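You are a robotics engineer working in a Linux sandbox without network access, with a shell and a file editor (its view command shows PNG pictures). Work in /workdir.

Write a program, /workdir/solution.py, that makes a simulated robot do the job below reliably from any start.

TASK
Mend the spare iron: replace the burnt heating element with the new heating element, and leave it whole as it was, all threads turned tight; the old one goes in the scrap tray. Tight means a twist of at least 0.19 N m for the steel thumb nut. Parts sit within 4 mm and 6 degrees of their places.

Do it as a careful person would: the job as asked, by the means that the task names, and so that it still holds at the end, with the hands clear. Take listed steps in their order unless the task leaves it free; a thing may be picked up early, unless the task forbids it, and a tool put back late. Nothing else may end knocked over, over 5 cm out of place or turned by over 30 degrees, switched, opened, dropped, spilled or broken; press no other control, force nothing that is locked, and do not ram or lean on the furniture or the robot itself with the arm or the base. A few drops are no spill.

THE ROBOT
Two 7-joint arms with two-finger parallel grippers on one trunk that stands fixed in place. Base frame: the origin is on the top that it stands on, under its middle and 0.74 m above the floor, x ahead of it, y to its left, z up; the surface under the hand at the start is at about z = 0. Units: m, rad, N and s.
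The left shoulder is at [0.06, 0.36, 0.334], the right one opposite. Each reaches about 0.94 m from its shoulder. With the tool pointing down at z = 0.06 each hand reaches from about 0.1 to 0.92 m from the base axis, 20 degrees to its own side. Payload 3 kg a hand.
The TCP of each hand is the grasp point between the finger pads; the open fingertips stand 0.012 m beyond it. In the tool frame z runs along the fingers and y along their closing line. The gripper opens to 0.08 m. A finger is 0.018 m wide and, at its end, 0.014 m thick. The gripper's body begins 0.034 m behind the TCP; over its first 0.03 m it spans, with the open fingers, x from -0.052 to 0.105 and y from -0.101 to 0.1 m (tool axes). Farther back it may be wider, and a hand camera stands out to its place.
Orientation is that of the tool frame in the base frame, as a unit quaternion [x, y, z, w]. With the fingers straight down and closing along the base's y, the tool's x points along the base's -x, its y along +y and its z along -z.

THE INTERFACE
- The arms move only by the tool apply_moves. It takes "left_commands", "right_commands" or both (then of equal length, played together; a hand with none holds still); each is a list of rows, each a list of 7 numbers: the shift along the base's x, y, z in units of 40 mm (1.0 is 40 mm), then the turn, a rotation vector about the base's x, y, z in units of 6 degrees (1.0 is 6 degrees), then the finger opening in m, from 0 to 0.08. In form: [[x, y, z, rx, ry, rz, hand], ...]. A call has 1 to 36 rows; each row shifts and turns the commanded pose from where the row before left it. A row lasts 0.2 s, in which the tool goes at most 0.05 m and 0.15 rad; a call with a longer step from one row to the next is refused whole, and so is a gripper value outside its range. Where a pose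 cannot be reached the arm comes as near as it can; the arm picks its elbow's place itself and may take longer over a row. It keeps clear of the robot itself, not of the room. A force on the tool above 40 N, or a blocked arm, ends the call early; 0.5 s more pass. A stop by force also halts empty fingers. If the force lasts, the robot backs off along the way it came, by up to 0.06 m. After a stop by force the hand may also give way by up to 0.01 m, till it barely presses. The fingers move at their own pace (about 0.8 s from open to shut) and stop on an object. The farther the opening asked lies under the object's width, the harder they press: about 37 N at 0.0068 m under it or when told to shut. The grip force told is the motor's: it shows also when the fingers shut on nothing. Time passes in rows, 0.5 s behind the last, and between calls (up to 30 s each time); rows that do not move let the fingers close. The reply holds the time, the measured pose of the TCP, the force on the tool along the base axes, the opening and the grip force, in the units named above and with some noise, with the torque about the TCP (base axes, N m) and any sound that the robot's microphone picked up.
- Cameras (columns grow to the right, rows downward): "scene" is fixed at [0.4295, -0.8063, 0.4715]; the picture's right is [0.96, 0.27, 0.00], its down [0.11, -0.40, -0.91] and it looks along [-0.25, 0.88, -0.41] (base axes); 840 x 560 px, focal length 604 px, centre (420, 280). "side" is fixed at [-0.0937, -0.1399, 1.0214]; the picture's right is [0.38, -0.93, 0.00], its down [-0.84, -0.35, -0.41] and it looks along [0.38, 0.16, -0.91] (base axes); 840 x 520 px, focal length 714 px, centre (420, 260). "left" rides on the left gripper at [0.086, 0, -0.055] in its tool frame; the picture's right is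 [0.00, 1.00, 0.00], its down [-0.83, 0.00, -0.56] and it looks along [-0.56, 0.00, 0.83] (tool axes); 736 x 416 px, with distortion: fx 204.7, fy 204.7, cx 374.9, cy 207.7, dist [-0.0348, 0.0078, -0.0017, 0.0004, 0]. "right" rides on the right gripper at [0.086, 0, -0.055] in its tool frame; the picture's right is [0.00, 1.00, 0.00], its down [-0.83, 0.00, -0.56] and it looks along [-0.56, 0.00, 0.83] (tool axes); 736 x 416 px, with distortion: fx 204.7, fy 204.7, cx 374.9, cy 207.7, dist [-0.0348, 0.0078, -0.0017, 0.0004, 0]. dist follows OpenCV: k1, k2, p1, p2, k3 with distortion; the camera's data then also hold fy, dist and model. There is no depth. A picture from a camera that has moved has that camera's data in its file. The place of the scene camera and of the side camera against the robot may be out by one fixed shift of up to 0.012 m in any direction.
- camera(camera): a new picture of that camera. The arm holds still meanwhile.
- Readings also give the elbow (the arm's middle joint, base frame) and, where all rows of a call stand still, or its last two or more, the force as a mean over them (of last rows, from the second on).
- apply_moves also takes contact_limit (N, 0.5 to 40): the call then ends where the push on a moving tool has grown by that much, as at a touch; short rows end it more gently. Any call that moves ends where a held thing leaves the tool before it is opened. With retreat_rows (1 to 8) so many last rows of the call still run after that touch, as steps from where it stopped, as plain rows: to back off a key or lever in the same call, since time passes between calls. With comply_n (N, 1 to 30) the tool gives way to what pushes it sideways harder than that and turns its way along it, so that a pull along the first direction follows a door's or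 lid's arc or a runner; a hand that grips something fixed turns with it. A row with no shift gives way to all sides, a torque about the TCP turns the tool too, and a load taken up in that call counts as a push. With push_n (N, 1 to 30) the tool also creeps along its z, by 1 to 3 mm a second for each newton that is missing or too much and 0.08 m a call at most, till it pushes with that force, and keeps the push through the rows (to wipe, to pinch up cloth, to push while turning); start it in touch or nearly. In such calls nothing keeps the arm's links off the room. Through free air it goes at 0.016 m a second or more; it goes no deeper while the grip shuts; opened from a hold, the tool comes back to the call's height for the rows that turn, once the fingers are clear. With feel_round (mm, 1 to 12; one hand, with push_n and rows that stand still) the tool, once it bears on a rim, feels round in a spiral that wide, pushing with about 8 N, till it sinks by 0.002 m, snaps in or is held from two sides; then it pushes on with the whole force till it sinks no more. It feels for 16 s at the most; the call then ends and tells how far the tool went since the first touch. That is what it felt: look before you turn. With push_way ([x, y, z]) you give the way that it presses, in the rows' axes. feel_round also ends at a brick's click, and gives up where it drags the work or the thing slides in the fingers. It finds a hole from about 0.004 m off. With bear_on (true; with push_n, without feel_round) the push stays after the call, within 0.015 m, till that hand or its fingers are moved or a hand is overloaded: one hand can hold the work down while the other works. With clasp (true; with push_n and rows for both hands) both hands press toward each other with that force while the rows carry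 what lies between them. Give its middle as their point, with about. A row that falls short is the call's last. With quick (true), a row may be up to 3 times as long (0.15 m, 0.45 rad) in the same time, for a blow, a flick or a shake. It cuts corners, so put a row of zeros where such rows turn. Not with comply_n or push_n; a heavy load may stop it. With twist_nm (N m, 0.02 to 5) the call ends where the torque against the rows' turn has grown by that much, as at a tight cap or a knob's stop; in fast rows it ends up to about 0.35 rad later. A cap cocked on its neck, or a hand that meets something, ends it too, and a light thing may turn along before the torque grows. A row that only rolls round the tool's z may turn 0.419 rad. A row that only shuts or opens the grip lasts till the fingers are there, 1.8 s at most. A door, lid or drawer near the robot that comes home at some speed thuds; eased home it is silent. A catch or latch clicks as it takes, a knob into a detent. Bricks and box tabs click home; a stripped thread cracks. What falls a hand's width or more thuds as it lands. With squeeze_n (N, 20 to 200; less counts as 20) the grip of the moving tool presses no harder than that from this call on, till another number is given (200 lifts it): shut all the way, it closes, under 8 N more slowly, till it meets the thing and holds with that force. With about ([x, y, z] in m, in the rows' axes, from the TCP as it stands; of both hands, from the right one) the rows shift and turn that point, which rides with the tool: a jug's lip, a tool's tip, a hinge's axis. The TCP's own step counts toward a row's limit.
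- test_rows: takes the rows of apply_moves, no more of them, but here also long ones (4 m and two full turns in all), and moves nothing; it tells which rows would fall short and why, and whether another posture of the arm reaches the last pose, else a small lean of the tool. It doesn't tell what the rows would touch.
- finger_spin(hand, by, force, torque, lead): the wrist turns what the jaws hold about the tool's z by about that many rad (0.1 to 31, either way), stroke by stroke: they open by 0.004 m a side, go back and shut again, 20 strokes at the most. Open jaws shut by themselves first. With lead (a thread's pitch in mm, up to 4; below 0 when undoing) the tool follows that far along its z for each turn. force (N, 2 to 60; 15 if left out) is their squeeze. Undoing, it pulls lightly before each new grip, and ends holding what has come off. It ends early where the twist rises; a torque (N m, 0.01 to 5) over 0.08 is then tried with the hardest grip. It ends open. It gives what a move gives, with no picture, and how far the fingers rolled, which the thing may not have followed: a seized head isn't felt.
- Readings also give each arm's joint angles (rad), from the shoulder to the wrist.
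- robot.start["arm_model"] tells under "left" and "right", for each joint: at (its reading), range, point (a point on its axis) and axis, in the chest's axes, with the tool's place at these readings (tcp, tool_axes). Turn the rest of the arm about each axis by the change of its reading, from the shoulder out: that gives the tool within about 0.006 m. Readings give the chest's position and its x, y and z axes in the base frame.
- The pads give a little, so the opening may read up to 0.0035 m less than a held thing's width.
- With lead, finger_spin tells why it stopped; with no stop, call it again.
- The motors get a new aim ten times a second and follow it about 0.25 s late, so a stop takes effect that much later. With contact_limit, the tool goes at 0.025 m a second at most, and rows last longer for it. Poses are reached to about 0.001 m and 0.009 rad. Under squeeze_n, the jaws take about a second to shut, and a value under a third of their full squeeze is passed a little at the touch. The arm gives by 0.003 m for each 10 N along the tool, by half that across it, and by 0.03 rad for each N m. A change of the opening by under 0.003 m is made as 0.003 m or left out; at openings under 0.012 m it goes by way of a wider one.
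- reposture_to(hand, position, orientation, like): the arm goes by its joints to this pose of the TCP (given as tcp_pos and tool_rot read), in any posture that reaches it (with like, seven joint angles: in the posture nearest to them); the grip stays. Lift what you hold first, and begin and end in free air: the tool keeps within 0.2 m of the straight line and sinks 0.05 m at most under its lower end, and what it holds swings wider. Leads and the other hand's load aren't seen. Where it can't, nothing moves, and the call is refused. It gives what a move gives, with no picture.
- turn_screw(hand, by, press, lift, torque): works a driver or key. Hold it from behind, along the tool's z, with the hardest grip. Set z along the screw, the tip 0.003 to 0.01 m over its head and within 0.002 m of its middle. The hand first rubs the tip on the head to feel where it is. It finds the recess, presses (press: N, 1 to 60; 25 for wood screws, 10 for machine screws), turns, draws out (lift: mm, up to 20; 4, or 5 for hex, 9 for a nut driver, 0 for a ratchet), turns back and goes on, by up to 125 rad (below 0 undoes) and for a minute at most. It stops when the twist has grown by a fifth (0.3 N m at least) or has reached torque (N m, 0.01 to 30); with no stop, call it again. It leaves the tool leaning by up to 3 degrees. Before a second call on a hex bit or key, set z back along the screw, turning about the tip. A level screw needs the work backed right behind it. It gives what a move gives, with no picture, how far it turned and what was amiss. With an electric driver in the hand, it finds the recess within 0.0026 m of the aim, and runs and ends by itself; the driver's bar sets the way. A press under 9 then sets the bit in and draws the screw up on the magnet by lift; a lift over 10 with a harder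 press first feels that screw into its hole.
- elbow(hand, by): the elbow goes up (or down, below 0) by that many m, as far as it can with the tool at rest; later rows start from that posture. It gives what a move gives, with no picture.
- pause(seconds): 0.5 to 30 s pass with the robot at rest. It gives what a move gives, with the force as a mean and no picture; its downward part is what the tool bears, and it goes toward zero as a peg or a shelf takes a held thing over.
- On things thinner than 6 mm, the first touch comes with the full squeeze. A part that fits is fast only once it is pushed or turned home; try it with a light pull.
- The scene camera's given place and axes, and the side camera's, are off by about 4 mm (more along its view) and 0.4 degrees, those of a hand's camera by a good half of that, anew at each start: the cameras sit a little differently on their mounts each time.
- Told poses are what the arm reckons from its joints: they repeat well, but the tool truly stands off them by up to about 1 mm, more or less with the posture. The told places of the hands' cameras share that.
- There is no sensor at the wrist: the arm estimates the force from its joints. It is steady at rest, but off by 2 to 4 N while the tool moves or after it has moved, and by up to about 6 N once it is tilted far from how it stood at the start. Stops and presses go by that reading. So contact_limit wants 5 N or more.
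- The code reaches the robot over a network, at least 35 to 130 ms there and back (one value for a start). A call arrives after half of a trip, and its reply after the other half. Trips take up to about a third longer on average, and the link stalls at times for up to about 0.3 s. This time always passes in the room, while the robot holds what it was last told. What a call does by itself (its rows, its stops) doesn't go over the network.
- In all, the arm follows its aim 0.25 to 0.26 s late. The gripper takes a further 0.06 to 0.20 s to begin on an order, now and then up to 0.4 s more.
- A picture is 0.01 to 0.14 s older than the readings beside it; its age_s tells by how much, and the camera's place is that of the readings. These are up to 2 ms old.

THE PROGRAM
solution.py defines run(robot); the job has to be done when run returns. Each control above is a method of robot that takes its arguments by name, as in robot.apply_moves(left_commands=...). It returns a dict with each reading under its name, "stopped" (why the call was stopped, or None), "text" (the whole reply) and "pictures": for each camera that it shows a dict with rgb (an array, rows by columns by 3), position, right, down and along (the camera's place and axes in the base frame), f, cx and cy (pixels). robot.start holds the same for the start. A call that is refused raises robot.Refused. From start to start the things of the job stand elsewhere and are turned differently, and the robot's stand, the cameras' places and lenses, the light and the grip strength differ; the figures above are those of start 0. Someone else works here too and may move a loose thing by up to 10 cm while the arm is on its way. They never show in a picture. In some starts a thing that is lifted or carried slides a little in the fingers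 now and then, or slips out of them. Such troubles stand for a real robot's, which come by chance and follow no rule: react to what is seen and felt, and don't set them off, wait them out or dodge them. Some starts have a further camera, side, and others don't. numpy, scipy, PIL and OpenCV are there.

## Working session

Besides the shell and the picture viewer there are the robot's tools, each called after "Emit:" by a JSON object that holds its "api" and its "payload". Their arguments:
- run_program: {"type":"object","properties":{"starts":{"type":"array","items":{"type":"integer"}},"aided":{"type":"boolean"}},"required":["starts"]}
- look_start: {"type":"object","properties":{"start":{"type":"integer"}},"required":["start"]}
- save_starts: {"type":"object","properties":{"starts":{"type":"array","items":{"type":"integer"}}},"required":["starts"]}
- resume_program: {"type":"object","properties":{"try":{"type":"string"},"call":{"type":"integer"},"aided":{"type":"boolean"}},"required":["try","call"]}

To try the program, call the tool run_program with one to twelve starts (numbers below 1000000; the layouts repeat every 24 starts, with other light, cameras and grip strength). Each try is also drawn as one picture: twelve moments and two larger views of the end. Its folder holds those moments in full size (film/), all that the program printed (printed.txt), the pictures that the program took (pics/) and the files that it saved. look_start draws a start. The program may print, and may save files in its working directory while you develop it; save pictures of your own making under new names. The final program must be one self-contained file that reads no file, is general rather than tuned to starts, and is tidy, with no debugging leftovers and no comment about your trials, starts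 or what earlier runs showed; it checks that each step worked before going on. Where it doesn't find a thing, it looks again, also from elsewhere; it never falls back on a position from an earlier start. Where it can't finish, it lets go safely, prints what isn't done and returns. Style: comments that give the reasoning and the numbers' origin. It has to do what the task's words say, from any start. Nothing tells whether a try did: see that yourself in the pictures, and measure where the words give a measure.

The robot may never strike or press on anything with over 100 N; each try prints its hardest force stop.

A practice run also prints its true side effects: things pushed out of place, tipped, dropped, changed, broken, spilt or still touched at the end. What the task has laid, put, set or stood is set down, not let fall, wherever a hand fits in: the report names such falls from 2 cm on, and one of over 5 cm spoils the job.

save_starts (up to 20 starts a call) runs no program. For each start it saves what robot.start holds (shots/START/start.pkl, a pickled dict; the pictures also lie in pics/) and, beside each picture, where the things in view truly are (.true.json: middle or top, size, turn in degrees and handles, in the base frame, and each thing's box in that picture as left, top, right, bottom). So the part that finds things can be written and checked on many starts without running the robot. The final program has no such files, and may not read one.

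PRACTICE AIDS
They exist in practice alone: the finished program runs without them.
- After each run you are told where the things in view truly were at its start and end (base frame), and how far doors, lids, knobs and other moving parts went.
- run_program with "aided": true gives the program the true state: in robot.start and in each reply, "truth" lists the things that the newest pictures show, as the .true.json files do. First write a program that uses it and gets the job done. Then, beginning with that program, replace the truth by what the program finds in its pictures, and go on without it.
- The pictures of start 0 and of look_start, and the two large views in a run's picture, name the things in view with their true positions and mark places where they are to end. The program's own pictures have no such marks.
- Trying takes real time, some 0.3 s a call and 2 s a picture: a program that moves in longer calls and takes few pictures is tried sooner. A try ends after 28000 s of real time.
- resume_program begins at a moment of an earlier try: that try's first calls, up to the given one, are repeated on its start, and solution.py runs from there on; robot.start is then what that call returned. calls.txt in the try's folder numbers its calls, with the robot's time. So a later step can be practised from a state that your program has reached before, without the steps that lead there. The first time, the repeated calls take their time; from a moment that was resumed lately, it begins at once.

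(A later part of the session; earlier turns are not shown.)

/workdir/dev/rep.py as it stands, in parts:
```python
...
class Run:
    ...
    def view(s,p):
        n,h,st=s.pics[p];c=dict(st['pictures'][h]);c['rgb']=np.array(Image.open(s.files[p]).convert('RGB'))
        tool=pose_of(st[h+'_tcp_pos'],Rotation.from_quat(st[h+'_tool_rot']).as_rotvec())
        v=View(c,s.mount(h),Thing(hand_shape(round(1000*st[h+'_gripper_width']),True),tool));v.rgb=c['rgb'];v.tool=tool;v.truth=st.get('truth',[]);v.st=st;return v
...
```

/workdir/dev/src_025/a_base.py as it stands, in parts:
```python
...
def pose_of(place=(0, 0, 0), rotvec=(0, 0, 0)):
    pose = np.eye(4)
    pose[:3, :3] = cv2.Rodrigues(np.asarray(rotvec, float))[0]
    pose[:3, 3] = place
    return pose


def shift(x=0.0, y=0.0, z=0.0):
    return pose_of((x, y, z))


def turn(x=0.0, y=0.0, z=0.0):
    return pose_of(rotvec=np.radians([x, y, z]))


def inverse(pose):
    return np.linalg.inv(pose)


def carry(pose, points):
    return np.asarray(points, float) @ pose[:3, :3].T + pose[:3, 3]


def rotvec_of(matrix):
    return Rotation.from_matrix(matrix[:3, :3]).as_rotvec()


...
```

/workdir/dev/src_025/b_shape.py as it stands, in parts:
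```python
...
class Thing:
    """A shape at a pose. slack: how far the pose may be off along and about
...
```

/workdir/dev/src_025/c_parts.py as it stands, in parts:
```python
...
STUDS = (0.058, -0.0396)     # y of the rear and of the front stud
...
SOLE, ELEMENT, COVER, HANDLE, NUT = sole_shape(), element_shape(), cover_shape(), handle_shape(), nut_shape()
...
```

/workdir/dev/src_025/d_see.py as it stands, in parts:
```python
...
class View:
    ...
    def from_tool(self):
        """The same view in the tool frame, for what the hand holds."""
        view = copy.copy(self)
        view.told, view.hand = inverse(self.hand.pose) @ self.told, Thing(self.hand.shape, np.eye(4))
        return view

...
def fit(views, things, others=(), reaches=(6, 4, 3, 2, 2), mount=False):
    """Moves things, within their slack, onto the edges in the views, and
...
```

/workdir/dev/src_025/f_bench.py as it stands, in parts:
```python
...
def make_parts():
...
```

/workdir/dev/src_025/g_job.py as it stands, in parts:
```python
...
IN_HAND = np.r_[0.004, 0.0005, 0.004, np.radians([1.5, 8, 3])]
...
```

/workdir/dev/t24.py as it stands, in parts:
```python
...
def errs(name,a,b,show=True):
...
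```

```bash
cd /workdir/dev; cat build.sh wrap.py res.py x2.py s.sh rep.py dry.py; ls data data/*|head -40; ls ../runs/025_start2 ../runs/026_start2
```

```text
# dev/build.sh final | dev [extra.py]
cd /workdir
cat src/[a-z]_*.py > solution.py
if [ "$1" = dev ]; then cat dev/wrap.py $2 >> solution.py; fi
python3 -m py_compile solution.py && wc -l solution.py


# ======================= development wrapper ===============================
import pickle, time, sys, traceback
NAMES = {'rear nut': 'steel thumb nut', 'front nut': 'steel thumb nut', 'handle': 'iron handle', 'cover': 'iron cover',
         'burnt element': 'burnt heating element', 'new element': 'heating element', 'sole': 'spare iron sole',
         'mat': 'repair mat', 'scrap tray': 'scrap tray', 'leaflet': 'spare iron leaflet'}
STD = ('hardest', 'stops so', 't:', 'left_', 'right_', 'chest', 'left joints', 'right joints', 'truth', 'taken', 'stopped')


class Logged:
    def __init__(s, robot, keep=True):
        s.r, s.start, s.Refused, s.log, s.truth, s.t, s.keep = robot, robot.start, robot.Refused, [], [], 0, keep
        s.pics = 0

    def __getattr__(s, name):
        def call(**k):
            r = getattr(s.r, name)(**k)
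            c = {a: b for a, b in r.items() if a != 'pictures'}
            if r.get('pictures'):
                c['pictures'] = {h: {a: b for a, b in p.items() if a != 'rgb'} for h, p in r['pictures'].items()}
                s.pics += 1
            s.log.append((name, k, c))
            s.truth = r.get('truth', s.truth) if r.get('pictures') else s.truth
            s.t = r.get('t', s.t)
            ex = [l for l in r['text'].split('\n') if l and not l.startswith(STD)]
            if r['stopped'] or ex or name not in ('apply_moves', 'camera'):
                h = k.get('hand') or ('left' if 'left_commands' in k else 'right')
                say(f"   {name} {({a: (np.round(b, 3).tolist() if a in ('by', 'position') else b) for a, b in k.items() if 'commands' not in a and a not in ('like', 'orientation')})} p={r.get(h + '_tcp_pos')} F={r.get(h + '_contact_force')} w={r.get(h + '_gripper_width')} STOP={(r['stopped'] or '')[:70]} {' | '.join(ex)[:200]}")
            return r
        return call

    def save(s):
        if s.keep:
            pickle.dump((s.start, s.log, STATES), open('log.pkl', 'wb'))


ROBOT = JOB = None
STATES = []
CPU0 = time.process_time()


def say(text):
    text = f"[{len(ROBOT.log)} p{ROBOT.pics} {ROBOT.t:.0f}s] {text}"
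    if ROBOT.keep:
        open('say.txt', 'a').write(text + '\n')
    if 'END' in text or not ROBOT.keep:
        print(text[:170], flush=True)


def vs_truth(part, pose=None):
    pose = part.pose if pose is None else pose
    mid = carry(pose, part.shape.middle)
    c = [t for t in ROBOT.truth if t['name'] == NAMES.get(part.name)]
    text = f"at {np.round(mid * 1000, 1).tolist()} yaw {yaw_of(pose):.1f} tilt {tilt_of(pose):.1f}"
    if c:
        t = min(c, key=lambda t: np.linalg.norm(t['centre'] - mid))
        text += f" ERR {np.round((mid - t['centre']) * 1000, 1).tolist()}"
        if part.shape is not NUT:
            text += f" {(yaw_of(pose) - t['yaw'] - 90 + 180) % 360 - 180:.1f}"
        text += f" Ttilt {t['tilt']}" if t['tilt'] else ''
    return text


def state():
    j = JOB
    return dict(call=len(ROBOT.log), mounts=[(a.mount.tolist(), a.calibrated, a.opening) for a in (j.left, j.right)],
                asides=[[p.tolist() for p in t.asides[:2]] for t in j.parts],
                poses=[None if t.pose is None else t.pose.tolist() for t in (j.bench, j.mat, j.sole, j.tray, j.leaflet, *j.parts)])


def hook(owner, name, before=None, after=None):
    get = owner.get if isinstance(owner, dict) else lambda n: getattr(owner, n, None)
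    plain = get(name)
    if plain is None:
        return

    def wrapped(*a, **k):
        if before:
            before(*a, **k)
        t0 = time.process_time()
        try:
            out = plain(*a, **k)
        except Trouble as e:
            if not getattr(e, 'told', 0):
                e.told = 1
                say(f"!! {name}: {type(e).__name__} {e}")
            raise
        if after:
            after(out, time.process_time() - t0, *a, **k)
        return out
    if isinstance(owner, dict):
        owner[name] = wrapped
    else:
        setattr(owner, name, wrapped)


FITS = []
G = globals()
hook(G, 'fit', after=lambda o, dt, v, th, *a, **k: FITS.append((v, [(t.shape, t.pose, t.match, t.seen) for t in th])) or FITS.__delitem__(slice(0, -20)))
hook(G, 'search', after=lambda o, dt, v, g, span, *a, **k: say(f"   search span {span} n {len(g)} cpu {dt:.1f} match {o.match:.2f} seen {o.seen:.0f} at {np.round(o.middle * 1000).tolist()} yaw {yaw_of(o.pose):.0f} tilt {tilt_of(o.pose):.0f}"))
hook(Job, 'find', after=lambda o, dt, j, t, *a, **k: say(f"found {t.name} {vs_truth(t)}"))


hook(Job, 'find_part', after=lambda o, dt, j, t, *a, **k: say(f"found part {t.name} {vs_truth(t)}"))
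hook(Job, 'tighten', after=lambda o, dt, j, t: say(f"tightened {t.name} {o} rise {j.rise(t) * 1000:.1f}"))


def last_single():
    for v, th in FITS[::-1]:
        if len(v) == 1:
            return f"m {th[0][2]:.2f} s {th[0][3]:.0f}"


hook(Job, 'track', after=lambda o, dt, j, t, v, *a, **k: say(f"  track {t.name} n{len(v)} {last_single()} {vs_truth(t)}"))
hook(Job, 'weigh', after=lambda o, dt, j, *a, **k: j.arm.part and say(f"  weigh {j.arm.part.name} m {j.arm.load.match:.2f} s {j.arm.load.seen:.0f} w {j.arm.read('gripper_width')} slid {slid(j.arm)} {vs_truth(j.arm.part)}"))


def slid(arm):
    d = arm.load.pose @ arm.grip.pose
    return f"{np.round(d[:3, 3] * 1000, 1).tolist()} {np.round(np.degrees(rotvec_of(d)), 1).tolist()}"


hook(Job, 'calibrate', after=lambda o, dt, j: say(f"calibrated {j.arm.side} {np.round(j.arm.mount[:3] * 1000, 1)} {np.round(np.degrees(j.arm.mount[3:]), 2)} " + ' '.join(f"{t.name} {t.match:.2f}" for t in (j.mat, j.sole, *j.parts)) + ' mat ' + vs_truth(j.mat) + ' sole ' + vs_truth(j.sole)))
hook(Job, 'plan', after=lambda o, dt, j, part, *a, **k: say(f"plan {part.name} cpu {dt:.1f} {o[0].side} grip {[i for i, g in enumerate(part.grips + part.makeshifts) if g is o[1]]}"))
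for _name in ('unscrew', 'tighten', 'bring', 'look_over', 'recover', 'let_go'):
    def _before(j, *a, _name=_name, **k):
        STATES.append((_name, getattr(a[0], 'name', '') if a else '', state()))
        say(f"== {_name} {getattr(a[0], 'name', '') if a else ''} cpu {time.process_time() - CPU0:.0f}")
        ROBOT.save()
    hook(Job, _name, before=_before)
hook(Job, 'lower', after=lambda o, dt, j, base, seat: say(f"  lower {j.arm.part.name} -> {o} over home {(j.arm.pose[2, 3] - (base.pose @ seat @ inverse(j.arm.load.pose))[2, 3]) * 1000:.1f}"))
hook(Job, 'stroke', after=lambda o, dt, j, nut, way, tq, look: look and say(f"  stroke {nut.name} m {FITS[-1][1][0][2]:.2f} {vs_truth(nut, FITS[-1][1][0][1])} swing {j.arm.chain.swing(j.arm.chain.place(j.arm.angles)[1])[0]:.0f} yaw {yaw_of(j.arm.pose @ DOWN):.0f}"))
hook(Job, '__init__', after=lambda o, dt, j, r: G.__setitem__('JOB', j))
plain_run = run


def run(robot, keep=True):
    global ROBOT
    ROBOT = Logged(robot, keep)
    t0 = time.time()
    try:
        plain_run(ROBOT)
    except Exception:
        traceback.print_exc(file=sys.stdout)
    say(f"END cpu {time.process_time() - CPU0:.0f} real {time.time() - t0:.0f}")
    ROBOT.save()
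# python3 dev/res.py RUN CALL extra.py : dev build that restores the job's state as last saved before CALL, then runs go(job) of extra.py
import sys,pickle,subprocess
run,call,extra=sys.argv[1],int(sys.argv[2]),sys.argv[3]
start,log,states=pickle.load(open(f'/workdir/runs/{run}/log.pkl','rb'))
s=[x for x in states if x[2]['call']<=call][-1][2]
st={k:v for k,v in start.items() if k not in('pictures','truth','text')}
for _,_,r in log[:call]: st.update({k:v for k,v in r.items() if k not in('pictures','truth','text')})
src=f'''
BASE_START = {st!r}
BASE_STATE = {s!r}
_init = Job.__init__


def _resumed(self, robot):
    robot.start = {{**BASE_START, **robot.start}}
    _init(self, robot)
    for t, p in zip((self.bench, self.mat, self.sole, self.tray, self.leaflet, *self.parts), BASE_STATE['poses']):
        t.pose = None if p is None else np.array(p)
    for a, m in zip((self.left, self.right), BASE_STATE['mounts']):
        a.mount[:], a.calibrated, a.opening = m
    for part, asides in zip(self.parts, BASE_STATE.get('asides', ())):
        if len(asides) == 1:
            part.asides = [np.array(p) for p in asides]
    self.arm = self.left


Job.__init__ = _resumed
''' + open(extra).read() + '\nJob.mend = go\n'
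open('/tmp/extra.py','w').write(src)
subprocess.run(['sh','/workdir/dev/build.sh','dev','/tmp/extra.py'])


def go(j):
    arm, part = j.left, j.cover
    arm.part, arm.grip, arm.opening = part, part.grips[0], 0.0
    arm.load = Thing(COVER, inverse(arm.grip.pose))
    j.weigh()
    home = j.sole.pose @ inverse(arm.load.pose)
    arm.move(shift(z=0.105) @ home)
    offs = [(0, 0, 0)] + [(x, y, 0) for r in (0.6, 1.2) for x, y in ((-r, 0), (-r, -r), (0, -r), (r, -r), (r, 0), (r, r), (0, r), (-r, r))]
    offs += [(0, 0, 0), (0, 0, 1), (0, 0, -1), (-1.8, 0, 0), (0, -1.8, 0), (1.8, 0, 0), (0, 1.8, 0), (-2.6, 0, 0), (0, -2.6, 0), (2.6, 0, 0), (0, 2.6, 0)]
    for x, y, a in offs:
        home = j.sole.pose @ shift(x / 1000, y / 1000) @ turn(z=a) @ inverse(arm.load.pose)
        arm.play([shift(z=0.099) @ home], rest=3)
        arm.play([shift(z=0.099) @ home], rest=3)
        e = pose_gap(shift(z=0.099) @ home, arm.pose)
        f0 = np.array(arm.read('contact_force'))
        t = arm.feel(shift(z=0.090) @ home, 0.001, limit=5)
        f1, z = np.array(arm.read('contact_force')), arm.pose[2, 3] - home[2, 3]
        say(f"PROBE {x} {y} {a} err {np.round(e[:3] * 1000, 2)} {np.round(np.degrees(e[3:]), 2)} touched {t} rise {z * 1000:.1f} dF {np.round(f1 - f0, 1)} M {arm.read('moment')}")
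        j.weigh()
        say('TRUE ' + str([(t['name'][:10], t['centre'], t['yaw'], t['tilt']) for t in ROBOT.truth if t['name'] in ('iron cover', 'spare iron sole')]))
        arm.play([shift(z=0.099) @ home], rest=1)
# dev/s.sh RUN from to : compact log between call numbers
awk -v a=${2:-0} -v b=${3:-9999} '{n=substr($1,2)+0; if(n>=a&&n<=b)print}' /workdir/runs/$1/say.txt | grep -v -e "${X:- elbow }" | sed -E -e "s/'hand': //; s/fingers rolled: //; s/ p[0-9]+ / /; s/ yaw -?0.0 tilt 0.0//; s/\(left hand\)//; s/apply_moves //; s/'//g; s/stopped in //; s/the force on the tool //; s/, / /g; s/ +/ /g" | cut -c1-${W:-170}
import sys,glob,pickle
sys.path.insert(0,'/workdir/dev')
from lib import *
from PIL import Image
class Run:
    def __init__(s,name):
        s.d=sorted(glob.glob(f'/workdir/runs/{name}*'))[0] if 'start' not in name else f'/workdir/runs/{name}'
        s.start,s.log,s.states=pickle.load(open(s.d+'/log.pkl','rb'))
        files=[f for f in sorted(glob.glob(s.d+'/pics/*.png'),key=lambda f:int(f.split('/')[-1].split('_')[0])) if not f.split('/')[-1].startswith('000')]
        s.pics=[None];st=dict(s.start);s.reads=[]
        for n,(name,k,r) in enumerate(s.log):
            st={**st,**r};s.reads.append(st)
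            if r.get('pictures'): s.pics.append((n+1,k['camera'],st))
        s.files=[None]+files[len(files)-(len(s.pics)-1):] if len(files)>=len(s.pics)-1 else None
    def mount(s,h='left'): return np.array(s.states[-1][2]['mounts'][h=='right'][0]) if s.states else np.zeros(6)
    def view(s,p):
        n,h,st=s.pics[p];c=dict(st['pictures'][h]);c['rgb']=np.array(Image.open(s.files[p]).convert('RGB'))
        tool=pose_of(st[h+'_tcp_pos'],Rotation.from_quat(st[h+'_tool_rot']).as_rotvec())
        v=View(c,s.mount(h),Thing(hand_shape(round(1000*st[h+'_gripper_width']),True),tool));v.rgb=c['rgb'];v.tool=tool;v.truth=st.get('truth',[]);v.st=st;return v
def full(v,ths=(),tag='',sc=1): 
    if ths: return draw(v,ths,sc=sc,crop=(0,0,736,416),tag=tag)
    im=v.rgb[:,:,::-1].copy();cv2.putText(im,str(tag),(3,14),0,.5,(0,255,255));return im
exec(open('/workdir/src/g_job.py').read(),globals())
def job_at(r,call,state=-1):
    class Rb: start={**r.start,**{k:v for k,v in r.reads[call-1].items() if k!='pictures'}}
    j=Job(Rb);s=r.states[state][2]
    for t,p in zip((j.bench,j.mat,j.sole,j.tray,j.leaflet,*j.parts),s['poses']): t.pose=None if p is None else np.array(p)
    for a,m in zip((j.left,j.right),s['mounts']): a.mount[:]=m[0];a.calibrated=m[1];a.opening=m[2]
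    j.arm=j.left
    return j
import sys,glob,time,traceback
sys.path.insert(0,'/workdir/dev')
from geo import start,things
exec(''.join(open(f).read() for f in sorted(glob.glob('/workdir/src/[a-z]_*.py'))),globals())
T=lambda t:pose_of((*t['centre'][:2],0))@turn(z=t['yaw']+90)
def jac(c,q):
    tool,p,a=c.place(q);return tool,np.hstack([np.cross(a,tool[:3,3]-p),a]).T
def reach(c,angles,pose):
    low=np.array([-2.86,-1.73,-2.86,.1,-2.86,-.58,c.low[6]]);high=np.array([2.86,1.73,2.86,3.04,2.86,3.12,c.high[6]])
    for _ in range(15):
        tool,J=jac(c,angles);gap=pose_gap(tool,pose)
        if np.abs(gap).max()<0.0005: return angles
        for _ in range(2):
            step=J.T@np.linalg.solve(J@J.T+1e-4*np.eye(6),gap)
            stuck=(angles+step<low)|(angles+step>high)
            if not stuck.any():break
            J[:,stuck]=0
        angles=angles+step.clip(-.3,.3)
VERB=False
def WHY(s,h,c,q,P):
    r=getattr(s.job,h).chain.room(q);s.worst=np.minimum(getattr(s,'worst',r),r);a,b,_=c.swing(c.place(q)[1])
    if VERB and (r[8]+MAST_ROOM<0.088 or r[7]+HEADROOM<0.078 or a<3 or r[9]<-.003 or r[10]<-.003) and getattr(s,'lastn',0)!=s.n:
        s.lastn=s.n
        print('   ',s.n,h,P[:3,3].round(3),'yaw',round(yaw_of(P@DOWN)),'tilt',round(180-tilt_of(P)),'sh %.0f tall %.0f mast %.0f head %.0f swing %.0f/%.0f'%(r[9]*1000,r[10]*1000,1000*(r[8]+MAST_ROOM),1000*(r[7]+HEADROOM),a,b),'>'.join(f.name for f in traceback.extract_stack()[3:-2]),s.job.out[-1:])
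class Fake:
    class Refused(Exception):pass
    def __init__(s,i):
        s.start=start(i);s.st={k:v for k,v in s.start.items() if k not in('pictures','arm_model')}
        s.ch={h:Chain(s.start['arm_model'][h],np.array(s.start['chest position']),[]) for h in('left','right')}
        s.q={h:np.array(s.st[h+'_joint angles']) for h in s.ch}; s.spins=[];s.mast=1;s.rows=0;s.n=0;s.head=1;s.el=0;s.rp=0;s.drift=0;s.low=99
        for h in s.ch: s.upd(h)
    def upd(s,h):
        P=s.ch[h].place(s.q[h])[0];s.st[h+'_tcp_pos']=P[:3,3].tolist();s.st[h+'_tool_rot']=Rotation.from_matrix(P[:3,:3]).as_quat().tolist();s.st[h+'_joint angles']=s.q[h].tolist()
        s.st['stopped']=None;return dict(s.st)
    def apply_moves(s,**k):
        h='left' if 'left_commands' in k else 'right';rows=k[h+'_commands'];assert 0<len(rows)<=36,len(rows)
        c=s.ch[h];P=c.place(s.q[h])[0];s.n+=1
        for r in rows:
            r=np.array(r);d=np.r_[r[:3]*.04,np.radians(r[3:6]*6)];assert np.linalg.norm(d[:3])<=.05 and np.linalg.norm(d[3:])<=.15,d
            P=nudged(P,d,P[:3,3]);q=reach(c,s.q[h],P);s.rows+=1
            if q is None: print('    short',h,P[:3,3].round(3),round(yaw_of(P)),s.q[h].round(2));break
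            s.q[h]=q
            if s.n>2:
                WHY(s,h,c,q,P);s.mast=min(s.mast,c.room(q)[8]+MAST_ROOM);s.head=min(s.head,c.room(q)[7]+HEADROOM);a,b,_=c.swing(c.place(q)[1]);s.drift=max(s.drift,abs(a-b));s.low=min(s.low,a)
        s.st[h+'_gripper_width']=max(rows[-1][6],max([a.grip.width for a in(s.job.left,s.job.right) if a.part and a.side==h]+[0]))
        return s.upd(h)
    def elbow(s,hand,by):
        s.el+=1;c=s.ch[hand];P,p,_=c.place(s.q[hand]);w=c.swing(p)[1]
        qs=[q for q in (c.posture(P,s.q[hand],extra=e) for e in np.arange(-18,19,1.5) if w+e>0) if q is not None]
        s.q[hand]=min(qs,key=lambda q:abs(c.place(q)[1][3,2]-p[3,2]-by));return s.upd(hand)
    def reposture_to(s,hand,position,orientation,like):
        s.rp+=1;s.q[hand]=np.array(like);return s.upd(hand)
    def finger_spin(s,hand,by,**k):
        c=s.ch[hand];P=c.place(s.q[hand])[0]
        for k in np.linspace(0,1,12): s.q[hand]=reach(c,s.q[hand],P@pose_of(rotvec=k*by*UP))
        s.spins.append(round(abs(by),1))
        r=s.upd(hand);r['stopped']=None if len(s.spins)%5<3 else 'it has come off' if by<0 else 'torque asked for'
        if by>0: s.job.nuts[int(P[1,3]<s.job.sole.pose[1,3])].pose[2,3]=0
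        return r#;return r
    def camera(s,camera): return {'pictures':{camera:s.start['pictures'][camera]}}
def make(i,moved={}):
    th=things(i);R=Fake(i);j=R.job=Job(R)
    tr={'mat':pose_of(np.array([*th['iron cover']['centre'][:2],0])-[0,.003,0]),'scrap tray':T(th['scrap tray']),'leaflet':T(th['spare iron leaflet']),
        'new element':T(th['heating element'])@shift(z=0.008)@j.new.upright}
    for k,v in moved.items(): tr[k]=v(tr[k])
    def find(thing,*a,**k): thing.pose=tr[thing.name];return j.arm.view()
    j.find=find;j.rise=lambda n:0;globals()['search']=lambda v,g,*a,**k:g[0] if setattr(g[0],'match',float(g[0].pose is j.new.pose)) is None else 0;j.track=lambda *a,**k:None;j.weigh=lambda *a:None;j.tr=tr
    def ffit(views,ths,*a,**k):
        for t in ths:t.match=0.9-abs(yaw_of(t.pose))/1000
    globals()['fit']=ffit
    plan=j.plan;j.out=[]
    def p(part,*a,**k):
        t=time.time();r=plan(part,*a,**k);j.out.append(f"{part.name[0]}:{r[0].side[0]}{(part.grips+part.makeshifts).index(r[1])}"+(f"({time.time()-t:.0f}s)" if time.time()-t>3 else ''));return r
    j.plan=p
    return R,j
def dry(i,verbose=False):
    R,j=make(i);t=time.time()
    try: j.mend();res='ok'
    except Trouble as e:
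        res='FAIL '+str(e)
        if verbose: traceback.print_exc()
    print(i,' '.join(j.out),res,f'cpu {time.time()-t:.0f} el {R.el} rp {R.rp} low {R.low:.0f} joint {R.worst[:7].min():.2f} room {(R.worst[7:]*1000).round().astype(int).tolist()} spin {min(R.spins+[9])}',flush=True)
    return j
if __name__=='__main__':
    import os;VERB=bool(os.environ.get('V'))
    for i in map(int,sys.argv[1:]): dry(i,verbose=len(sys.argv)==2)
data:
026_start2

data/026_start2:
pics
../runs/025_start2:
calls.txt
film.png
log.pkl
printed.txt
say.txt
solution.py

../runs/026_start2:
calls.txt
film
film.png
log.pkl
pics
printed.txt
say.txt
solution.py
```

```bash
cd /workdir/dev; cat lib.py; ls -la data/026_start2/pics | head -8; ls data/026_start2/pics | wc -l; cat t27.py; sh s.sh 026_start2 | head -30; for r in ../runs/025_*; do echo $r $(ls $r/pics 2>/dev/null | wc -l); done
```

```text
import sys,glob,pickle
sys.path.insert(0,'/workdir/dev')
from geo import shot,start,things
exec(''.join(open(f).read() for f in sorted(glob.glob('/workdir/src/[a-f]_*.py'))),globals())
CAMT=np.eye(4);CAMT[:3]=np.column_stack([[0,1,0],[-0.8269,0,-0.5624],[-0.5624,0,0.8269],[0.085,0.0003,-0.0559]])
def mkview(c,mount,w=None):
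    if w is None: w=c.get('rep',{}).get('left_gripper_width',0.05)
    v=View(c,mount,None); v.tool=v.told@inverse(CAMT)
    ls=gripper(w); ls=ls[3:]
    v.hand=Thing(Shape([(l,UNSEEN,UNSEEN) for l in ls],spacing=1),v.tool); v.rgb=c['rgb']; return v
COL={ANY:(0,255,255),DARK:(0,255,0),BRIGHT:(255,255,0),RED:(255,0,0),BRASS:(255,0,255)}
def draw(v,ths,others=(),sc=3,crop=None,pad=12,tag=''):
    E=[v.edges(t,[o for o in (*ths,*others) if o is not t]) for t in ths]
    px=np.vstack([e[1] for e in E]);lk=np.concatenate([e[3] for e in E])
    if crop is None:
        if len(px)==0: crop=(0,0,736,416)
        else: crop=(*np.maximum(px.min(0)-pad,0).astype(int),*np.minimum(px.max(0)+pad,[736,416]).astype(int))
    if sc>20: sc=sc/max(crop[2]-crop[0],crop[3]-crop[1])
    im=cv2.resize(v.rgb[crop[1]:crop[3],crop[0]:crop[2],::-1],None,fx=sc,fy=sc,interpolation=cv2.INTER_CUBIC)
    im=(255*(im/255.)**0.75).astype(np.uint8)
    for p,l in zip(px,lk):
        q=((p-crop[:2]+.5)*sc-.5); cv2.circle(im,(int(round(q[0])),int(round(q[1]))),1,COL[l],-1)
    cv2.putText(im,str(tag),(3,14),0,.5,(0,255,255))
    return im
def sheet(ims,cols=2,f='a'):
    H=max(i.shape[0] for i in ims);W=max(i.shape[1] for i in ims)
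    ims=[np.pad(i,((0,H-i.shape[0]),(0,W-i.shape[1]),(0,0))) for i in ims]
    while len(ims)%cols: ims.append(ims[0]*0)
    cv2.imwrite(f'/workdir/dev/{f}.jpg',np.vstack([np.hstack(ims[r:r+cols]) for r in range(0,len(ims),cols)]),[1,90])
def ortho(v,pose,xs,ys,z,res=0.0003,grid=0.01):
    # rows = x, cols = y in the frame `pose`
    X,Y=np.meshgrid(np.arange(xs[0],xs[1],res),np.arange(ys[0],ys[1],res),indexing='ij')
    px=v.project(carry(pose,np.stack([X,Y,X*0+z],-1))).astype(np.float32)
    im=cv2.remap(v.rgb[:,:,::-1].copy(),px,None,cv2.INTER_CUBIC); im=(255*(im/255.)**0.7).astype(np.uint8)
    for x in np.arange(np.ceil(xs[0]/grid),xs[1]/grid):
        for y in np.arange(np.ceil(ys[0]/grid),ys[1]/grid):
            cv2.circle(im,(int(round((y*grid-ys[0])/res)),int(round((x*grid-xs[0])/res))),2 if x%5==0 and y%5==0 else 1,(0,0,255) if x==0 or y==0 else (0,255,0),-1)
    return im
def show(T): return np.round(T[:3,3]*1000,1).tolist(),np.round(np.degrees(rotvec_of(T)),2).tolist()
total 11712
drwxr-xr-x 2 agent agent   4096 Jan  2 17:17 .
drwxr-xr-x 3 agent agent   4096 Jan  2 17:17 ..
-rw-r--r-- 1 agent agent    277 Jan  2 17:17 379_left.json
-rw-r--r-- 1 agent agent 397489 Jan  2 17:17 379_left.png
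-rw-r--r-- 1 agent agent    277 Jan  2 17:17 380_left.json
-rw-r--r-- 1 agent agent 400016 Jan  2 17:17 380_left.png
-rw-r--r-- 1 agent agent    277 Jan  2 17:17 386_left.json
60
from lib import *
np.set_printoptions(precision=3,suppress=True,linewidth=200)
h=ConvexHull(HANDLE.vertices);com=np.array([0,.012,.09])
for eq,s in zip(h.equations,h.simplices):
    p=com-(com@eq[:3]+eq[3])*eq[:3];A=h.points[s];w=np.linalg.lstsq(np.vstack([A.T,np.ones(3)]),np.r_[p,1],rcond=None)[0]
    if w.min()>-.05: print('up',-eq[:3],'tilt',np.degrees(np.arccos(-eq[2])).round(),w,A.tolist())
for y in STUDS:
  for side in (1,-1):
    for phi in (48,62,66,72,90):
      o=[]
      for cam in (0,180):
        P=shift(0,y,.074)@turn(y=side*phi)@turn(z=cam)@DOWN@shift(z=-.004)
        hand=Thing(hand_shape(50),P);o.append(round(clearance(hand,[Thing(HANDLE,np.eye(4))])*1000,1))
      print(y,side,phi,o)
[1 0s] weigh cover m 0.72 s 1059 w 0.0309 slid [0.1 -0.1 0.5] [-0.0 -0.0 -0.2] at [283.7 -46.0 185.7] yaw 0.0 tilt 0.3 ERR [-0.3 1.0 -0.3] 0.0
[5 1087s] {contact_limit: 5} p=[0.2843 -0.0418 0.1625] F=[-0.7 -0.3 -3.5] w=0.0309 STOP=row 9 : changed by as much 
[5 1087s] PROBE 0 0 0 err [0.73 0.49 0.33] [0.07 0.62 0.1 ] touched True rise 93.8 dF [-0.4 -0.2 -0.2] M [0.04 0.01 -0.06]
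[6 1087s] weigh cover m 0.56 s 1070 w 0.0309 slid [0.3 0.0 2.1] [-1.1 -1.7 -1.3] at [285.0 -46.5 136.8] yaw 1.0 tilt 2.0 ERR [0.0 1.5 -0.2] -2.0 Ttilt 2
[6 1087s] TRUE [(iron cover [0.285 -0.048 0.137] -87.0 2) (spare iron [0.284 -0.05 0.074] -90.0 0)]
[10 1094s] {contact_limit: 5} p=[0.284 -0.042 0.1623] F=[-0.4 0.7 -3.6] w=0.0309 STOP=row 9 : changed by as much 
[10 1094s] PROBE -0.6 0 0 err [ 0.09 0.46 -0.12] [-0.05 -0.06 -0.01] touched True rise 92.1 dF [0.8 0.4 0.6] M [-0.1 -0.19 -0.12]
[11 1094s] weigh cover m 0.57 s 1069 w 0.0309 slid [-0.1 -0.1 2.4] [-1.1 -1.8 -1.5] at [284.0 -47.0 136.2] yaw 0.2 tilt 0.2 ERR [0.0 1.0 0.2] -1.8 Ttilt 1
[11 1094s] TRUE [(iron cover [0.284 -0.048 0.136] -88.0 1) (spare iron [0.284 -0.05 0.075] -90.0 0)]
[15 1100s] {contact_limit: 5} p=[0.2827 -0.0422 0.162] F=[-0.8 -0.4 -2.7] w=0.0309 STOP=row 10 : changed by as muc 
[15 1100s] PROBE -0.6 -0.6 0 err [ 1.05 -0.16 -0.13] [-0.03 -0.17 -0.17] touched True rise 91.4 dF [ 0.3 -0.6 1. ] M [0.02 0.04 -0.05]
[16 1100s] weigh cover m 0.58 s 1051 w 0.0309 slid [-1.0 0.1 3.3] [-0.3 -0.0 -1.5] at [282.5 -47.2 134.9] yaw 0.1 tilt 2.2 ERR [0.5 -0.2 -1.1] -1.9 Ttilt 3
[16 1100s] TRUE [(iron cover [0.282 -0.047 0.136] -88.0 3) (spare iron [0.284 -0.05 0.074] -90.0 0)]
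[20 1107s] PROBE 0 -0.6 0 err [-0.21 -0.06 -0.24] [-0.03 -0.38 -0.02] touched False rise 90.7 dF [-0.1 -1.4 3.8] M [0.21 0.02 -0.06]
[21 1107s] weigh cover m 0.62 s 1060 w 0.0309 slid [-1.8 0.3 3.6] [-0.0 0.8 -1.7] at [283.5 -46.8 134.8] yaw 0.2 tilt 0.9 ERR [0.5 -0.8 -1.2] -1.8 Ttilt 1
[21 1107s] TRUE [(iron cover [0.283 -0.046 0.136] -88.0 1) (spare iron [0.284 -0.05 0.074] -90.0 0)]
[25 1114s] PROBE 0.6 -0.6 0 err [ 0.28 -0.53 0.18] [-0.07 -0.17 -0.28] touched False rise 90.5 dF [-0.7 -0.5 1.9] M [0.06 0.01 -0.11]
[26 1114s] weigh cover m 0.62 s 1058 w 0.0309 slid [-2.0 0.2 3.8] [0.0 0.9 -1.7] at [283.9 -45.9 134.7] yaw 0.3 tilt 0.7 ERR [0.9 -0.9 -1.3] -1.7 Ttilt 1
[26 1114s] TRUE [(iron cover [0.283 -0.045 0.136] -88.0 1) (spare iron [0.284 -0.05 0.074] -90.0 0)]
[30 1120s] PROBE 0.6 0 0 err [-0.27 -0.39 -0.05] [-0.16 -0.23 -0.17] touched False rise 90.6 dF [-0.3 -0.5 2.6] M [-0.01 0.01 -0.12]
[31 1120s] weigh cover m 0.61 s 1054 w 0.0309 slid [-1.9 0.3 3.6] [-0.0 1.3 -1.7] at [283.6 -45.7 135.2] yaw 0.2 tilt 0.7 ERR [0.6 -0.7 -0.8] -1.8 Ttilt 1
[31 1120s] TRUE [(iron cover [0.283 -0.045 0.136] -88.0 1) (spare iron [0.284 -0.05 0.075] -90.0 0)]
[35 1127s] {contact_limit: 5} p=[0.283 -0.0391 0.1632] F=[0.0 0.1 -2.3] w=0.0309 STOP=row 11 : changed by as muc 
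[35 1127s] PROBE 0.6 0.6 0 err [ 0.44 -0.08 -0.16] [ 0.16 -0.02 0.17] touched True rise 91.4 dF [2. 0.2 2.2] M [0.04 0.17 -0.05]
[36 1127s] weigh cover m 0.60 s 1053 w 0.0309 slid [-2.2 -0.0 4.0] [0.0 1.2 -1.9] at [284.4 -45.9 135.6] yaw 0.1 tilt 0.3 ERR [1.4 -0.9 -1.4] -1.9
[36 1127s] TRUE [(iron cover [0.283 -0.045 0.137] -88.0 0) (spare iron [0.284 -0.05 0.075] -90.0 0)]
[40 1134s] PROBE 0 0.6 0 err [0.28 0.23 0.36] [0.15 0.3 0.05] touched False rise 91.3 dF [0.4 0.7 2.9] M [-0.1 0.17 0.05]
[41 1134s] weigh cover m 0.61 s 1052 w 0.0309 slid [-2.1 -0.0 3.9] [0.0 1.1 -1.9] at [283.3 -44.9 135.9] yaw 0.1 tilt 0.5 ERR [0.3 -0.9 -1.1] -1.9
[41 1134s] TRUE [(iron cover [0.283 -0.044 0.137] -88.0 0) (spare iron [0.284 -0.05 0.075] -90.0 0)]
[45 1140s] {contact_limit: 5} p=[0.2812 -0.0383 0.1632] F=[-0.6 0.4 -2.5] w=0.0309 STOP=row 11 : changed by as muc 
../runs/025_start0 0
../runs/025_start14 0
../runs/025_start17 0
../runs/025_start2 0
../runs/025_start20 0
../runs/025_start21 0
../runs/025_start22 0
../runs/025_start3 0
../runs/025_start7 0
../runs/025_start9 0
```

```bash
cd /workdir/dev; cat > t28.py <<'E'
from rep import *
import time
np.set_printoptions(precision=1,suppress=True,linewidth=200)
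r=Run('026_start2')
r0=Run('025_start2')
base=r0.reads[333]
r.start={**base,**r.start}
mount=np.array([s for s in r0.states if s[2]['call']<=334][-1][2]['mounts'][0][0])
files=sorted(glob.glob('/workdir/dev/data/026_start2/pics/*.png'))
print(len(files),len(r.pics))
r.files=[None]+files[len(files)-(len(r.pics)-1):]
r.mount=lambda h='left':mount
nuts,handle,cover,burnt,new=make_parts()
grip=cover.grips[0]
def slid(p): d=p@grip.pose; return np.r_[d[:3,3]*1000,np.degrees(rotvec_of(d))]
if __name__=='__main__':
  for p in (1,2,3,5,9,15):
    v=r.view(p).from_tool()
    t0=time.time();res=[]
    for down in (0,.005):
      for lean in (0,-5,5):
        for roll in (0,-4,4):
            g=Thing(COVER,shift(z=down)@turn(y=lean)@turn(z=roll)@inverse(grip.pose),IN_HAND,np.zeros(3))
            fit([v],[g]);res.append((g.match,down,lean,roll,slid(g.pose)))
    print(p,time.time()-t0)
    for x in sorted(res,key=lambda x:-x[0])[:18:2]: print('   %.3f'%x[0],*x[1:])
E
OMP_NUM_THREADS=1 python3 t28.py
```

```text
30 30
1 0.2165675163269043
   0.728 0 0 -4 [ 0.2 -0.2  0.4 -0.3 -0.1 -0.7]
   0.526 0 -5 4 [-2.4 -0.   2.1  0.8 -1.7  3.8]
   0.469 0 5 4 [-0.4 -0.   0.3 -1.   4.7  1.8]
   0.416 0 5 0 [-0.2  0.4  0.2 -0.1  3.9 -0.2]
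   0.403 0.005 0 0 [ 0.4 -0.2  4.8  1.2 -0.2  0.7]
   0.398 0 -5 -4 [-0.4 -0.2  0.9  1.1 -4.  -3.4]
   0.389 0.005 5 4 [-0.3  0.1  4.6 -0.1  4.7  2.9]
   0.359 0.005 -5 -4 [-0.7 -0.3  5.   2.9 -3.3 -2.5]
   0.327 0.005 -5 0 [-0.9 -0.1  5.1  0.4 -3.7  0.8]
2 0.21235132217407227
   0.770 0.005 0 0 [ 0.3 -0.   2.  -0.1 -1.3 -3.1]
   0.765 0 0 -4 [ 0.3 -0.   2.  -0.1 -1.3 -3.1]
   0.600 0.005 -5 0 [-1.6 -0.   3.5  0.1 -2.5 -0.8]
   0.540 0 5 -4 [ 0.4 -0.   1.8 -0.8  1.2 -2.5]
   0.520 0.005 -5 4 [-0.9 -0.   3.   1.7 -3.5  3.6]
   0.479 0 5 0 [-1.1  0.1  2.1 -0.4  4.4 -1.7]
   0.460 0 -5 4 [-0.2 -0.   2.4  0.1 -3.3  4. ]
   0.453 0 -5 0 [ 0.1 -0.   2.3 -0.8 -5.1 -0.4]
   0.369 0 5 4 [-0.8  0.1  1.9 -0.4  5.1  3.6]
3 0.21103787422180176
   0.766 0.005 0 -4 [-0.  -0.1  2.4 -0.  -1.3 -3.3]
   0.765 0.005 0 0 [-0.  -0.1  2.4  0.  -1.3 -3.3]
   0.613 0.005 -5 0 [-1.6 -0.1  3.6  0.2 -2.7 -0.7]
   0.522 0.005 -5 4 [-1.2 -0.1  3.3  1.6 -3.5  3. ]
   0.498 0.005 5 0 [-2.7 -0.2  5.6  0.4  5.9 -0.6]
   0.473 0 0 4 [ 1.   0.   1.7 -1.3 -1.8  1.7]
   0.459 0 5 0 [-1.   0.2  2.  -1.1  5.2 -1.2]
   0.398 0 5 -4 [ 1.4  0.2  0.7 -0.4  4.8 -4. ]
   0.368 0.005 5 -4 [-0.4 -0.1  4.2 -0.5  6.4 -4.9]
5 0.21161174774169922
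   0.810 0 0 -4 [-0.2  0.3  2.4 -0.1  1.6 -3.3]
   0.704 0.005 0 -4 [-0.7  0.2  2.7 -0.   1.5 -3.4]
   0.543 0.005 0 4 [-1.3  0.3  3.1  1.1  0.1  1.9]
   0.537 0.005 5 0 [-1.1  0.2  3.   0.2  4.  -2.1]
   0.504 0 5 0 [-0.4  0.3  2.2 -0.7  4.7 -1.8]
   0.459 0 5 -4 [ 0.   0.2  2.  -0.6  4.2 -4.2]
   0.439 0.005 -5 -4 [-0.8  0.2  3.   1.5 -3.  -5.6]
   0.401 0 5 4 [ 0.   0.2  1.8 -0.1  5.6  4.1]
   0.353 0.005 5 4 [-2.4  0.2  4.7  0.3  6.6  2.9]
9 0.21437644958496094
   0.804 0.005 5 -4 [-0.4 -0.   2.6 -0.1  1.9 -3.5]
   0.790 0.005 5 0 [-0.5 -0.   2.7 -0.1  2.1 -3.5]
   0.620 0 5 -4 [ 0.3  0.   2.1 -0.7  1.9 -3.4]
   0.526 0.005 0 4 [-1.1  0.   3.1  1.4  0.3  2.4]
   0.518 0.005 -5 4 [-3.6  0.2  4.8  1.4 -0.2  2. ]
   0.468 0 0 4 [-0.5  0.   2.5 -1.8  0.7  2.8]
   0.411 0.005 -5 -4 [-1.9  0.1  4.   0.  -4.  -4.1]
   0.395 0 5 4 [ 0.2 -0.1  1.8 -1.   5.7  4.2]
   0.339 0 -5 -4 [ 0.4 -0.1  0.8  0.3 -5.2 -3.3]
15 0.21349811553955078
   0.797 0.005 5 -4 [-0.4  0.3  2.4 -0.1  2.  -3.9]
   0.644 0 5 -4 [-0.   0.3  2.2 -0.4  2.1 -3.9]
   0.588 0.005 0 0 [-1.9  0.2  3.5  0.6  0.8 -0.7]
   0.542 0.005 0 4 [-1.4  0.3  3.1  1.4  0.4  1.8]
   0.474 0.005 -5 4 [-3.4  0.1  4.5  1.4 -0.2  2.4]
   0.455 0 0 4 [-0.3  0.4  2.2 -1.3  0.8  3.1]
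   0.400 0.005 5 4 [-3.4  0.4  5.4 -0.4  6.6  1.9]
   0.393 0.005 -5 -4 [-1.4  0.3  3.5  0.2 -4.8 -4.1]
   0.344 0 -5 -4 [ 0.7  0.1  0.4  0.3 -5.4 -3.4]
```

```bash
cd /workdir; for r in runs/*; do n=$(ls $r/pics 2>/dev/null | wc -l); [ $n -gt 0 ] && echo -n "$r:$n "; done; echo; df -h . | tail -1; du -sh runs shots; cat runs/025_start0/say.txt | grep -c weigh; for r in 2 7 9 20; do grep weigh runs/025_start$r/say.txt | awk '{print $5,$6,$7,$8,$9,$10,$11}' | tr '\n' ';' | sed 's/ element//g; s/ nut//g' | cut -c1-900; echo; done
```

```text
runs/026_start2:60 
/dev/vda        252G  2.0G   80G   3% /
372M	runs
179M	shots
33
rear m 0.83 s 286 w;rear m 0.84 s 284 w;rear m 0.83 s 284 w;front m 0.74 s 312 w;front m 0.83 s 308 w;front m 0.82 s 304 w;handle m 0.70 s 672 w 0.03;handle m 0.65 s 672 w 0.03;handle m 0.66 s 686 w 0.03;cover m 0.72 s 1065 w 0.0309;cover m 0.75 s 1064 w 0.0309;cover m 0.73 s 1051 w 0.0309;burnt m 0.89 s 1148 w;burnt m 0.88 s 1180 w;burnt m 0.82 s 1152 w;new m 0.59 s 942 w;new m 0.55 s 942 w;new m 0.61 s 952 w;new m 0.80 s 1152 w;new m 0.85 s 1168 w;new m 0.62 s 1181 w;cover m 0.73 s 1053 w 0.0309;cover m 0.71 s 1057 w 0.0309;cover m 0.37 s 912 w 0.0309;

rear m 0.74 s 312 w;rear m 0.75 s 308 w;rear m 0.78 s 311 w;front m 0.78 s 303 w;front m 0.74 s 306 w;front m 0.66 s 307 w;handle m 0.70 s 667 w 0.03;handle m 0.68 s 659 w 0.03;handle m 0.69 s 681 w 0.03;cover m 0.76 s 1033 w 0.0311;cover m 0.71 s 1037 w 0.0311;cover m 0.70 s 1040 w 0.0311;burnt m 0.85 s 1144 w;burnt m 0.87 s 1144 w;burnt m 0.84 s 1143 w;new m 0.78 s 891 w;

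rear m 0.84 s 283 w;rear m 0.73 s 283 w;rear m 0.82 s 285 w;front m 0.83 s 286 w;front m 0.68 s 289 w;front m 0.85 s 289 w;handle m 0.65 s 675 w 0.03;handle m 0.67 s 654 w 0.03;handle m 0.70 s 675 w 0.03;cover m 0.74 s 1046 w 0.0311;cover m 0.71 s 1045 w 0.0311;cover m 0.68 s 1040 w 0.0311;burnt m 0.88 s 1152 w;burnt m 0.86 s 1152 w;burnt m 0.81 s 1172 w;new m 0.45 s 1033 w;new m 0.56 s 1014 w;new m 0.61 s 1018 w;new m 0.54 s 1175 w;new m 0.54 s 1175 w;new m 0.78 s 1144 w;new m 0.72 s 1145 w;new m 0.79 s 1141 w;new m 0.59 s 1140 w;cover m 0.70 s 1032 w 0.0311;cover m 0.48 s 1054 w 0.0307;cover m 0.46 s 1056 w 0.0307;cover m 0.44 s 931 w 0.0307;

rear m 0.84 s 286 w;rear m 0.79 s 287 w;rear m 0.80 s 287 w;front m 0.83 s 288 w;front m 0.82 s 288 w;front m 0.83 s 287 w;handle m 0.71 s 689 w 0.0299;handle m 0.71 s 681 w 0.0299;handle m 0.69 s 672 w 0.0299;cover m 0.79 s 1039 w 0.0309;cover m 0.77 s 1044 w 0.0309;cover m 0.72 s 1052 w 0.0309;burnt m 0.89 s 1181 w;burnt m 0.88 s 1182 w;burnt m 0.84 s 1182 w;new m 0.59 s 1167 w;new m 0.79 s 1168 w;new m 0.81 s 1168 w;new m 0.76 s 1163 w;new m 0.77 s 1177 w;new m 0.82 s 1147 w;new m 0.82 s 1146 w;new m 0.63 s 1147 w;cover m 0.76 s 1057 w 0.0312;cover m 0.78 s 1049 w 0.0312;cover m 0.78 s 1046 w 0.0312;handle m 0.71 s 672 w 0.0302;handle m 0.69 s 672 w 0.0302;handle m 0.65 s 681 w 0.0299;front m 0.80 s 289 w;front m 0.79 s 288 w;front m 0.79 s 289 w;rear m 0.80 s 285 w;
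```

```bash
cd /workdir/dev; cat > t29.py <<'E'
from t28 import *
def settle(views, thing, hops, others=()):
    def fitted(pose):
        guess = Thing(thing.shape, pose, thing.slack, thing.pivot)
        fit(views, [guess], others); N[0]+=1
        return guess
    best = [fitted(thing.pose)]
    for scale in SC:
        best = sorted(best + [fitted(pose_of(hop[:3]*scale, hop[3:]*scale) @ b.pose) for b in best[:KEEP] for hop in hops], key=lambda t: -t.match)
    return best[0]
N=[0]
H=np.array([[x,0,z,0,np.radians(l),np.radians(r)] for x,z,l,r in [(0,0,0,0),(.003,0,0,0),(-.003,0,0,0),(0,.004,0,0),(0,-.004,0,0),(0,0,5,0),(0,0,-5,0),(0,0,0,4),(0,0,0,-4),(0,.004,5,0),(0,.004,-5,0),(0,.004,0,4),(0,.004,0,-4)]])
rng=np.random.default_rng(0)
V={p:r.view(p).from_tool() for p in (1,2,5,9,15,22,29)}
SC,KEEP=(1,1,.5,.25),3
ref={p:settle([v],Thing(COVER,inverse(grip.pose),IN_HAND,np.zeros(3)),H) for p,v in V.items()}
for p in ref: print(p,round(ref[p].match,3),slid(ref[p].pose))
for SC,KEEP in (((1,),1),((1,.5),1),((1,1,.5),1),((1,1,.5,.25),1),((1,1,.5),2)):
    bad=0;n=0;N[0]=0;t0=time.time();rng=np.random.default_rng(0);errs=[]
    for p,v in V.items():
        for k in range(8):
            d=np.r_[rng.normal()*.0015,0,-rng.uniform(0,.008),np.radians([rng.normal()*.5,rng.uniform(-8,8),rng.uniform(-6,6)])]
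            g=settle([v],Thing(COVER,pose_of(d[:3],d[3:])@ref[p].pose,IN_HAND,np.zeros(3)),H)
            holes=np.array([[0,y,.052] for y in STUDS]);e=np.linalg.norm((carry(g.pose,holes)-carry(ref[p].pose,holes))[:,:2],axis=1).max()
            errs.append(e*1000);n+=1
    print(SC,KEEP,'fits',N[0]/n,'t %.2f'%((time.time()-t0)/n),np.percentile(errs,[50,75,90,95,100]),flush=True)
E
OMP_NUM_THREADS=1 python3 t29.py
```

```text
30 30
1 0.734 [ 0.1 -0.2  0.5 -0.3  0.  -0.7]
2 0.768 [ 0.3 -0.1  2.  -0.1 -1.3 -3.2]
5 0.811 [-0.2  0.4  2.4 -0.1  1.6 -3.3]
9 0.807 [-0.3 -0.   2.6 -0.1  1.9 -3.6]
15 0.797 [-0.4  0.4  2.4 -0.1  2.  -3.9]
22 0.811 [-0.  -0.3  2.2 -0.   1.9 -4.5]
29 0.794 [-0.4  0.1  2.4  0.1  1.9 -5.1]
(1,) 1 fits 14.0 t 0.20 [0.4 2.7 4.9 5.5 6.6]
(1, 0.5) 1 fits 27.0 t 0.39 [0.  0.  1.4 3.1 6.7]
(1, 1, 0.5) 1 fits 40.0 t 0.52 [0.  0.  0.  1.2 6.7]
(1, 1, 0.5, 0.25) 1 fits 53.0 t 0.62 [0.  0.  0.  1.2 6.7]
(1, 1, 0.5) 2 fits 66.0 t 0.92 [0.  0.  0.  0.1 3.3]
```

```bash
cd /workdir/dev; grep -n "feel_round" ../runs/025_*/say.txt | cut -c1-60; n=$(grep feel_round ../runs/025_start17/say.txt | head -1 | sed -E 's/^\[([0-9]+).*/\1/'); W=200 sh s.sh 025_start17 $((n-14)) $((n+8)); grep -h -B1 "found part new" ../runs/025_*/say.txt | grep search | awk '{print $12}' | tr '\n' ' '; python3 -V; grep -h "lower" ../runs/025_*/say.txt | awk '{print $5, $(NF-3), $NF}' | sort | awk '{a[$1" "$2]=a[$1" "$2]" "$3} END{for(k in a)print k,a[k]}'
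```

```text
../runs/025_start17/say.txt:202:[367 p86 1232s]    apply_mov
../runs/025_start2/say.txt:187:[338 p81 1090s]    apply_move
../runs/025_start2/say.txt:189:[340 p81 1095s]    apply_move
../runs/025_start2/say.txt:191:[342 p81 1103s]    apply_move
../runs/025_start2/say.txt:193:[344 p81 1121s]    apply_move
../runs/025_start9/say.txt:224:[371 p96 1149s]    apply_move
../runs/025_start9/say.txt:226:[373 p96 1154s]    apply_move
../runs/025_start9/say.txt:228:[375 p96 1161s]    apply_move
../runs/025_start9/say.txt:230:[377 p96 1169s]    apply_move
[354 1191s] track cover n2 m 0.76 s 1068 at [536.2 293.1 26.4] yaw -42.7 tilt 0.1 ERR [0.2 1.1 0.4] 0.3
[358 1196s] weigh cover m 0.75 s 1045 w 0.0309 slid [-0.5 0.1 0.3] [0.3 -0.1 0.1] at [536.1 293.0 76.5] yaw -42.8 tilt 0.1 ERR [1.1 1.0 0.5] 0.2
[362 1204s] weigh cover m 0.74 s 1036 w 0.0309 slid [-0.5 -0.1 0.1] [0.3 0.0 -0.3] at [282.1 -47.2 185.2] yaw 0.4 tilt 0.2 ERR [0.1 0.8 0.2] 0.4
[362 1204s] track sole n1 m 0.00 s 0 at [282.9 -51.3 78.9] yaw 0.2 tilt 0.0 ERR [-0.1 -0.3 3.9] 0.2
[366 1216s] {contact_limit: 9} p=[0.2829 -0.042 0.0719] F=[-1.6 0.6 -1.9] w=0.0308 STOP=row 23 : changed by as muc 
[367 1232s] {push_n: 10 feel_round: 3 push_way: [0 0 -1]} p=[0.2821 -0.041 0.0691] F=[-0.2 0.0 -0.1] w=0.0309 STOP=row 4 : passed its limit a the left tool went since the first touch: [-0.0007 0.0013 
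[367 1232s] lower cover -> True over home 0.9
[368 1232s] weigh cover m 0.77 s 996 w 0.0309 slid [0.2 0.4 1.3] [0.3 0.3 -2.3] at [282.2 -45.4 44.1] yaw 0.1 tilt 0.3 ERR [0.2 1.6 0.1] 0.1
[371 1235s] track cover n1 m 0.82 s 1002 at [281.8 -45.6 44.4] yaw 0.2 tilt 0.0 ERR [-0.2 1.4 0.4] 0.2
[371 1235s] == look_over sole cpu 38
0.71 0.59 0.66 0.63 0.64 0.64 0.65 0.72 0.64 0.65 Python 3.13.15
front True  -0.0 -0.1 -0.2 -0.3 -0.3 -0.4 -0.5 -0.7 -0.8 0.0 0.0 0.1 0.2 0.3 0.3 0.5 0.5
new True  -0.0 -0.3 -0.4 -0.5 -0.8 0.2 0.3 0.8 1.1 11.0 7.6 7.7 7.9 8.3 8.4 8.5 8.9 9.5
burnt True  -0.1 -0.1 -0.6 0.2 0.3 0.4 0.4 0.5 0.7 1.0
handle True  -0.0 -0.0 -0.1 -0.1 -0.1 -0.2 -0.2 -0.3 -0.3 -0.6 -0.6 -0.8 0.2 0.2 0.2 0.4 0.4
cover False  63.9 69.3
cover True  -0.1 -0.1 -0.1 -0.2 -0.2 -0.2 -0.3 -0.4 -1.2 0.0 0.1 0.1 0.1 0.2 0.3 0.6 0.9
rear True  -0.0 -0.1 -0.1 -0.3 -0.4 -0.5 -0.5 -0.7 0.1 0.2 0.2 0.2 0.3 0.3 0.4 0.5
```

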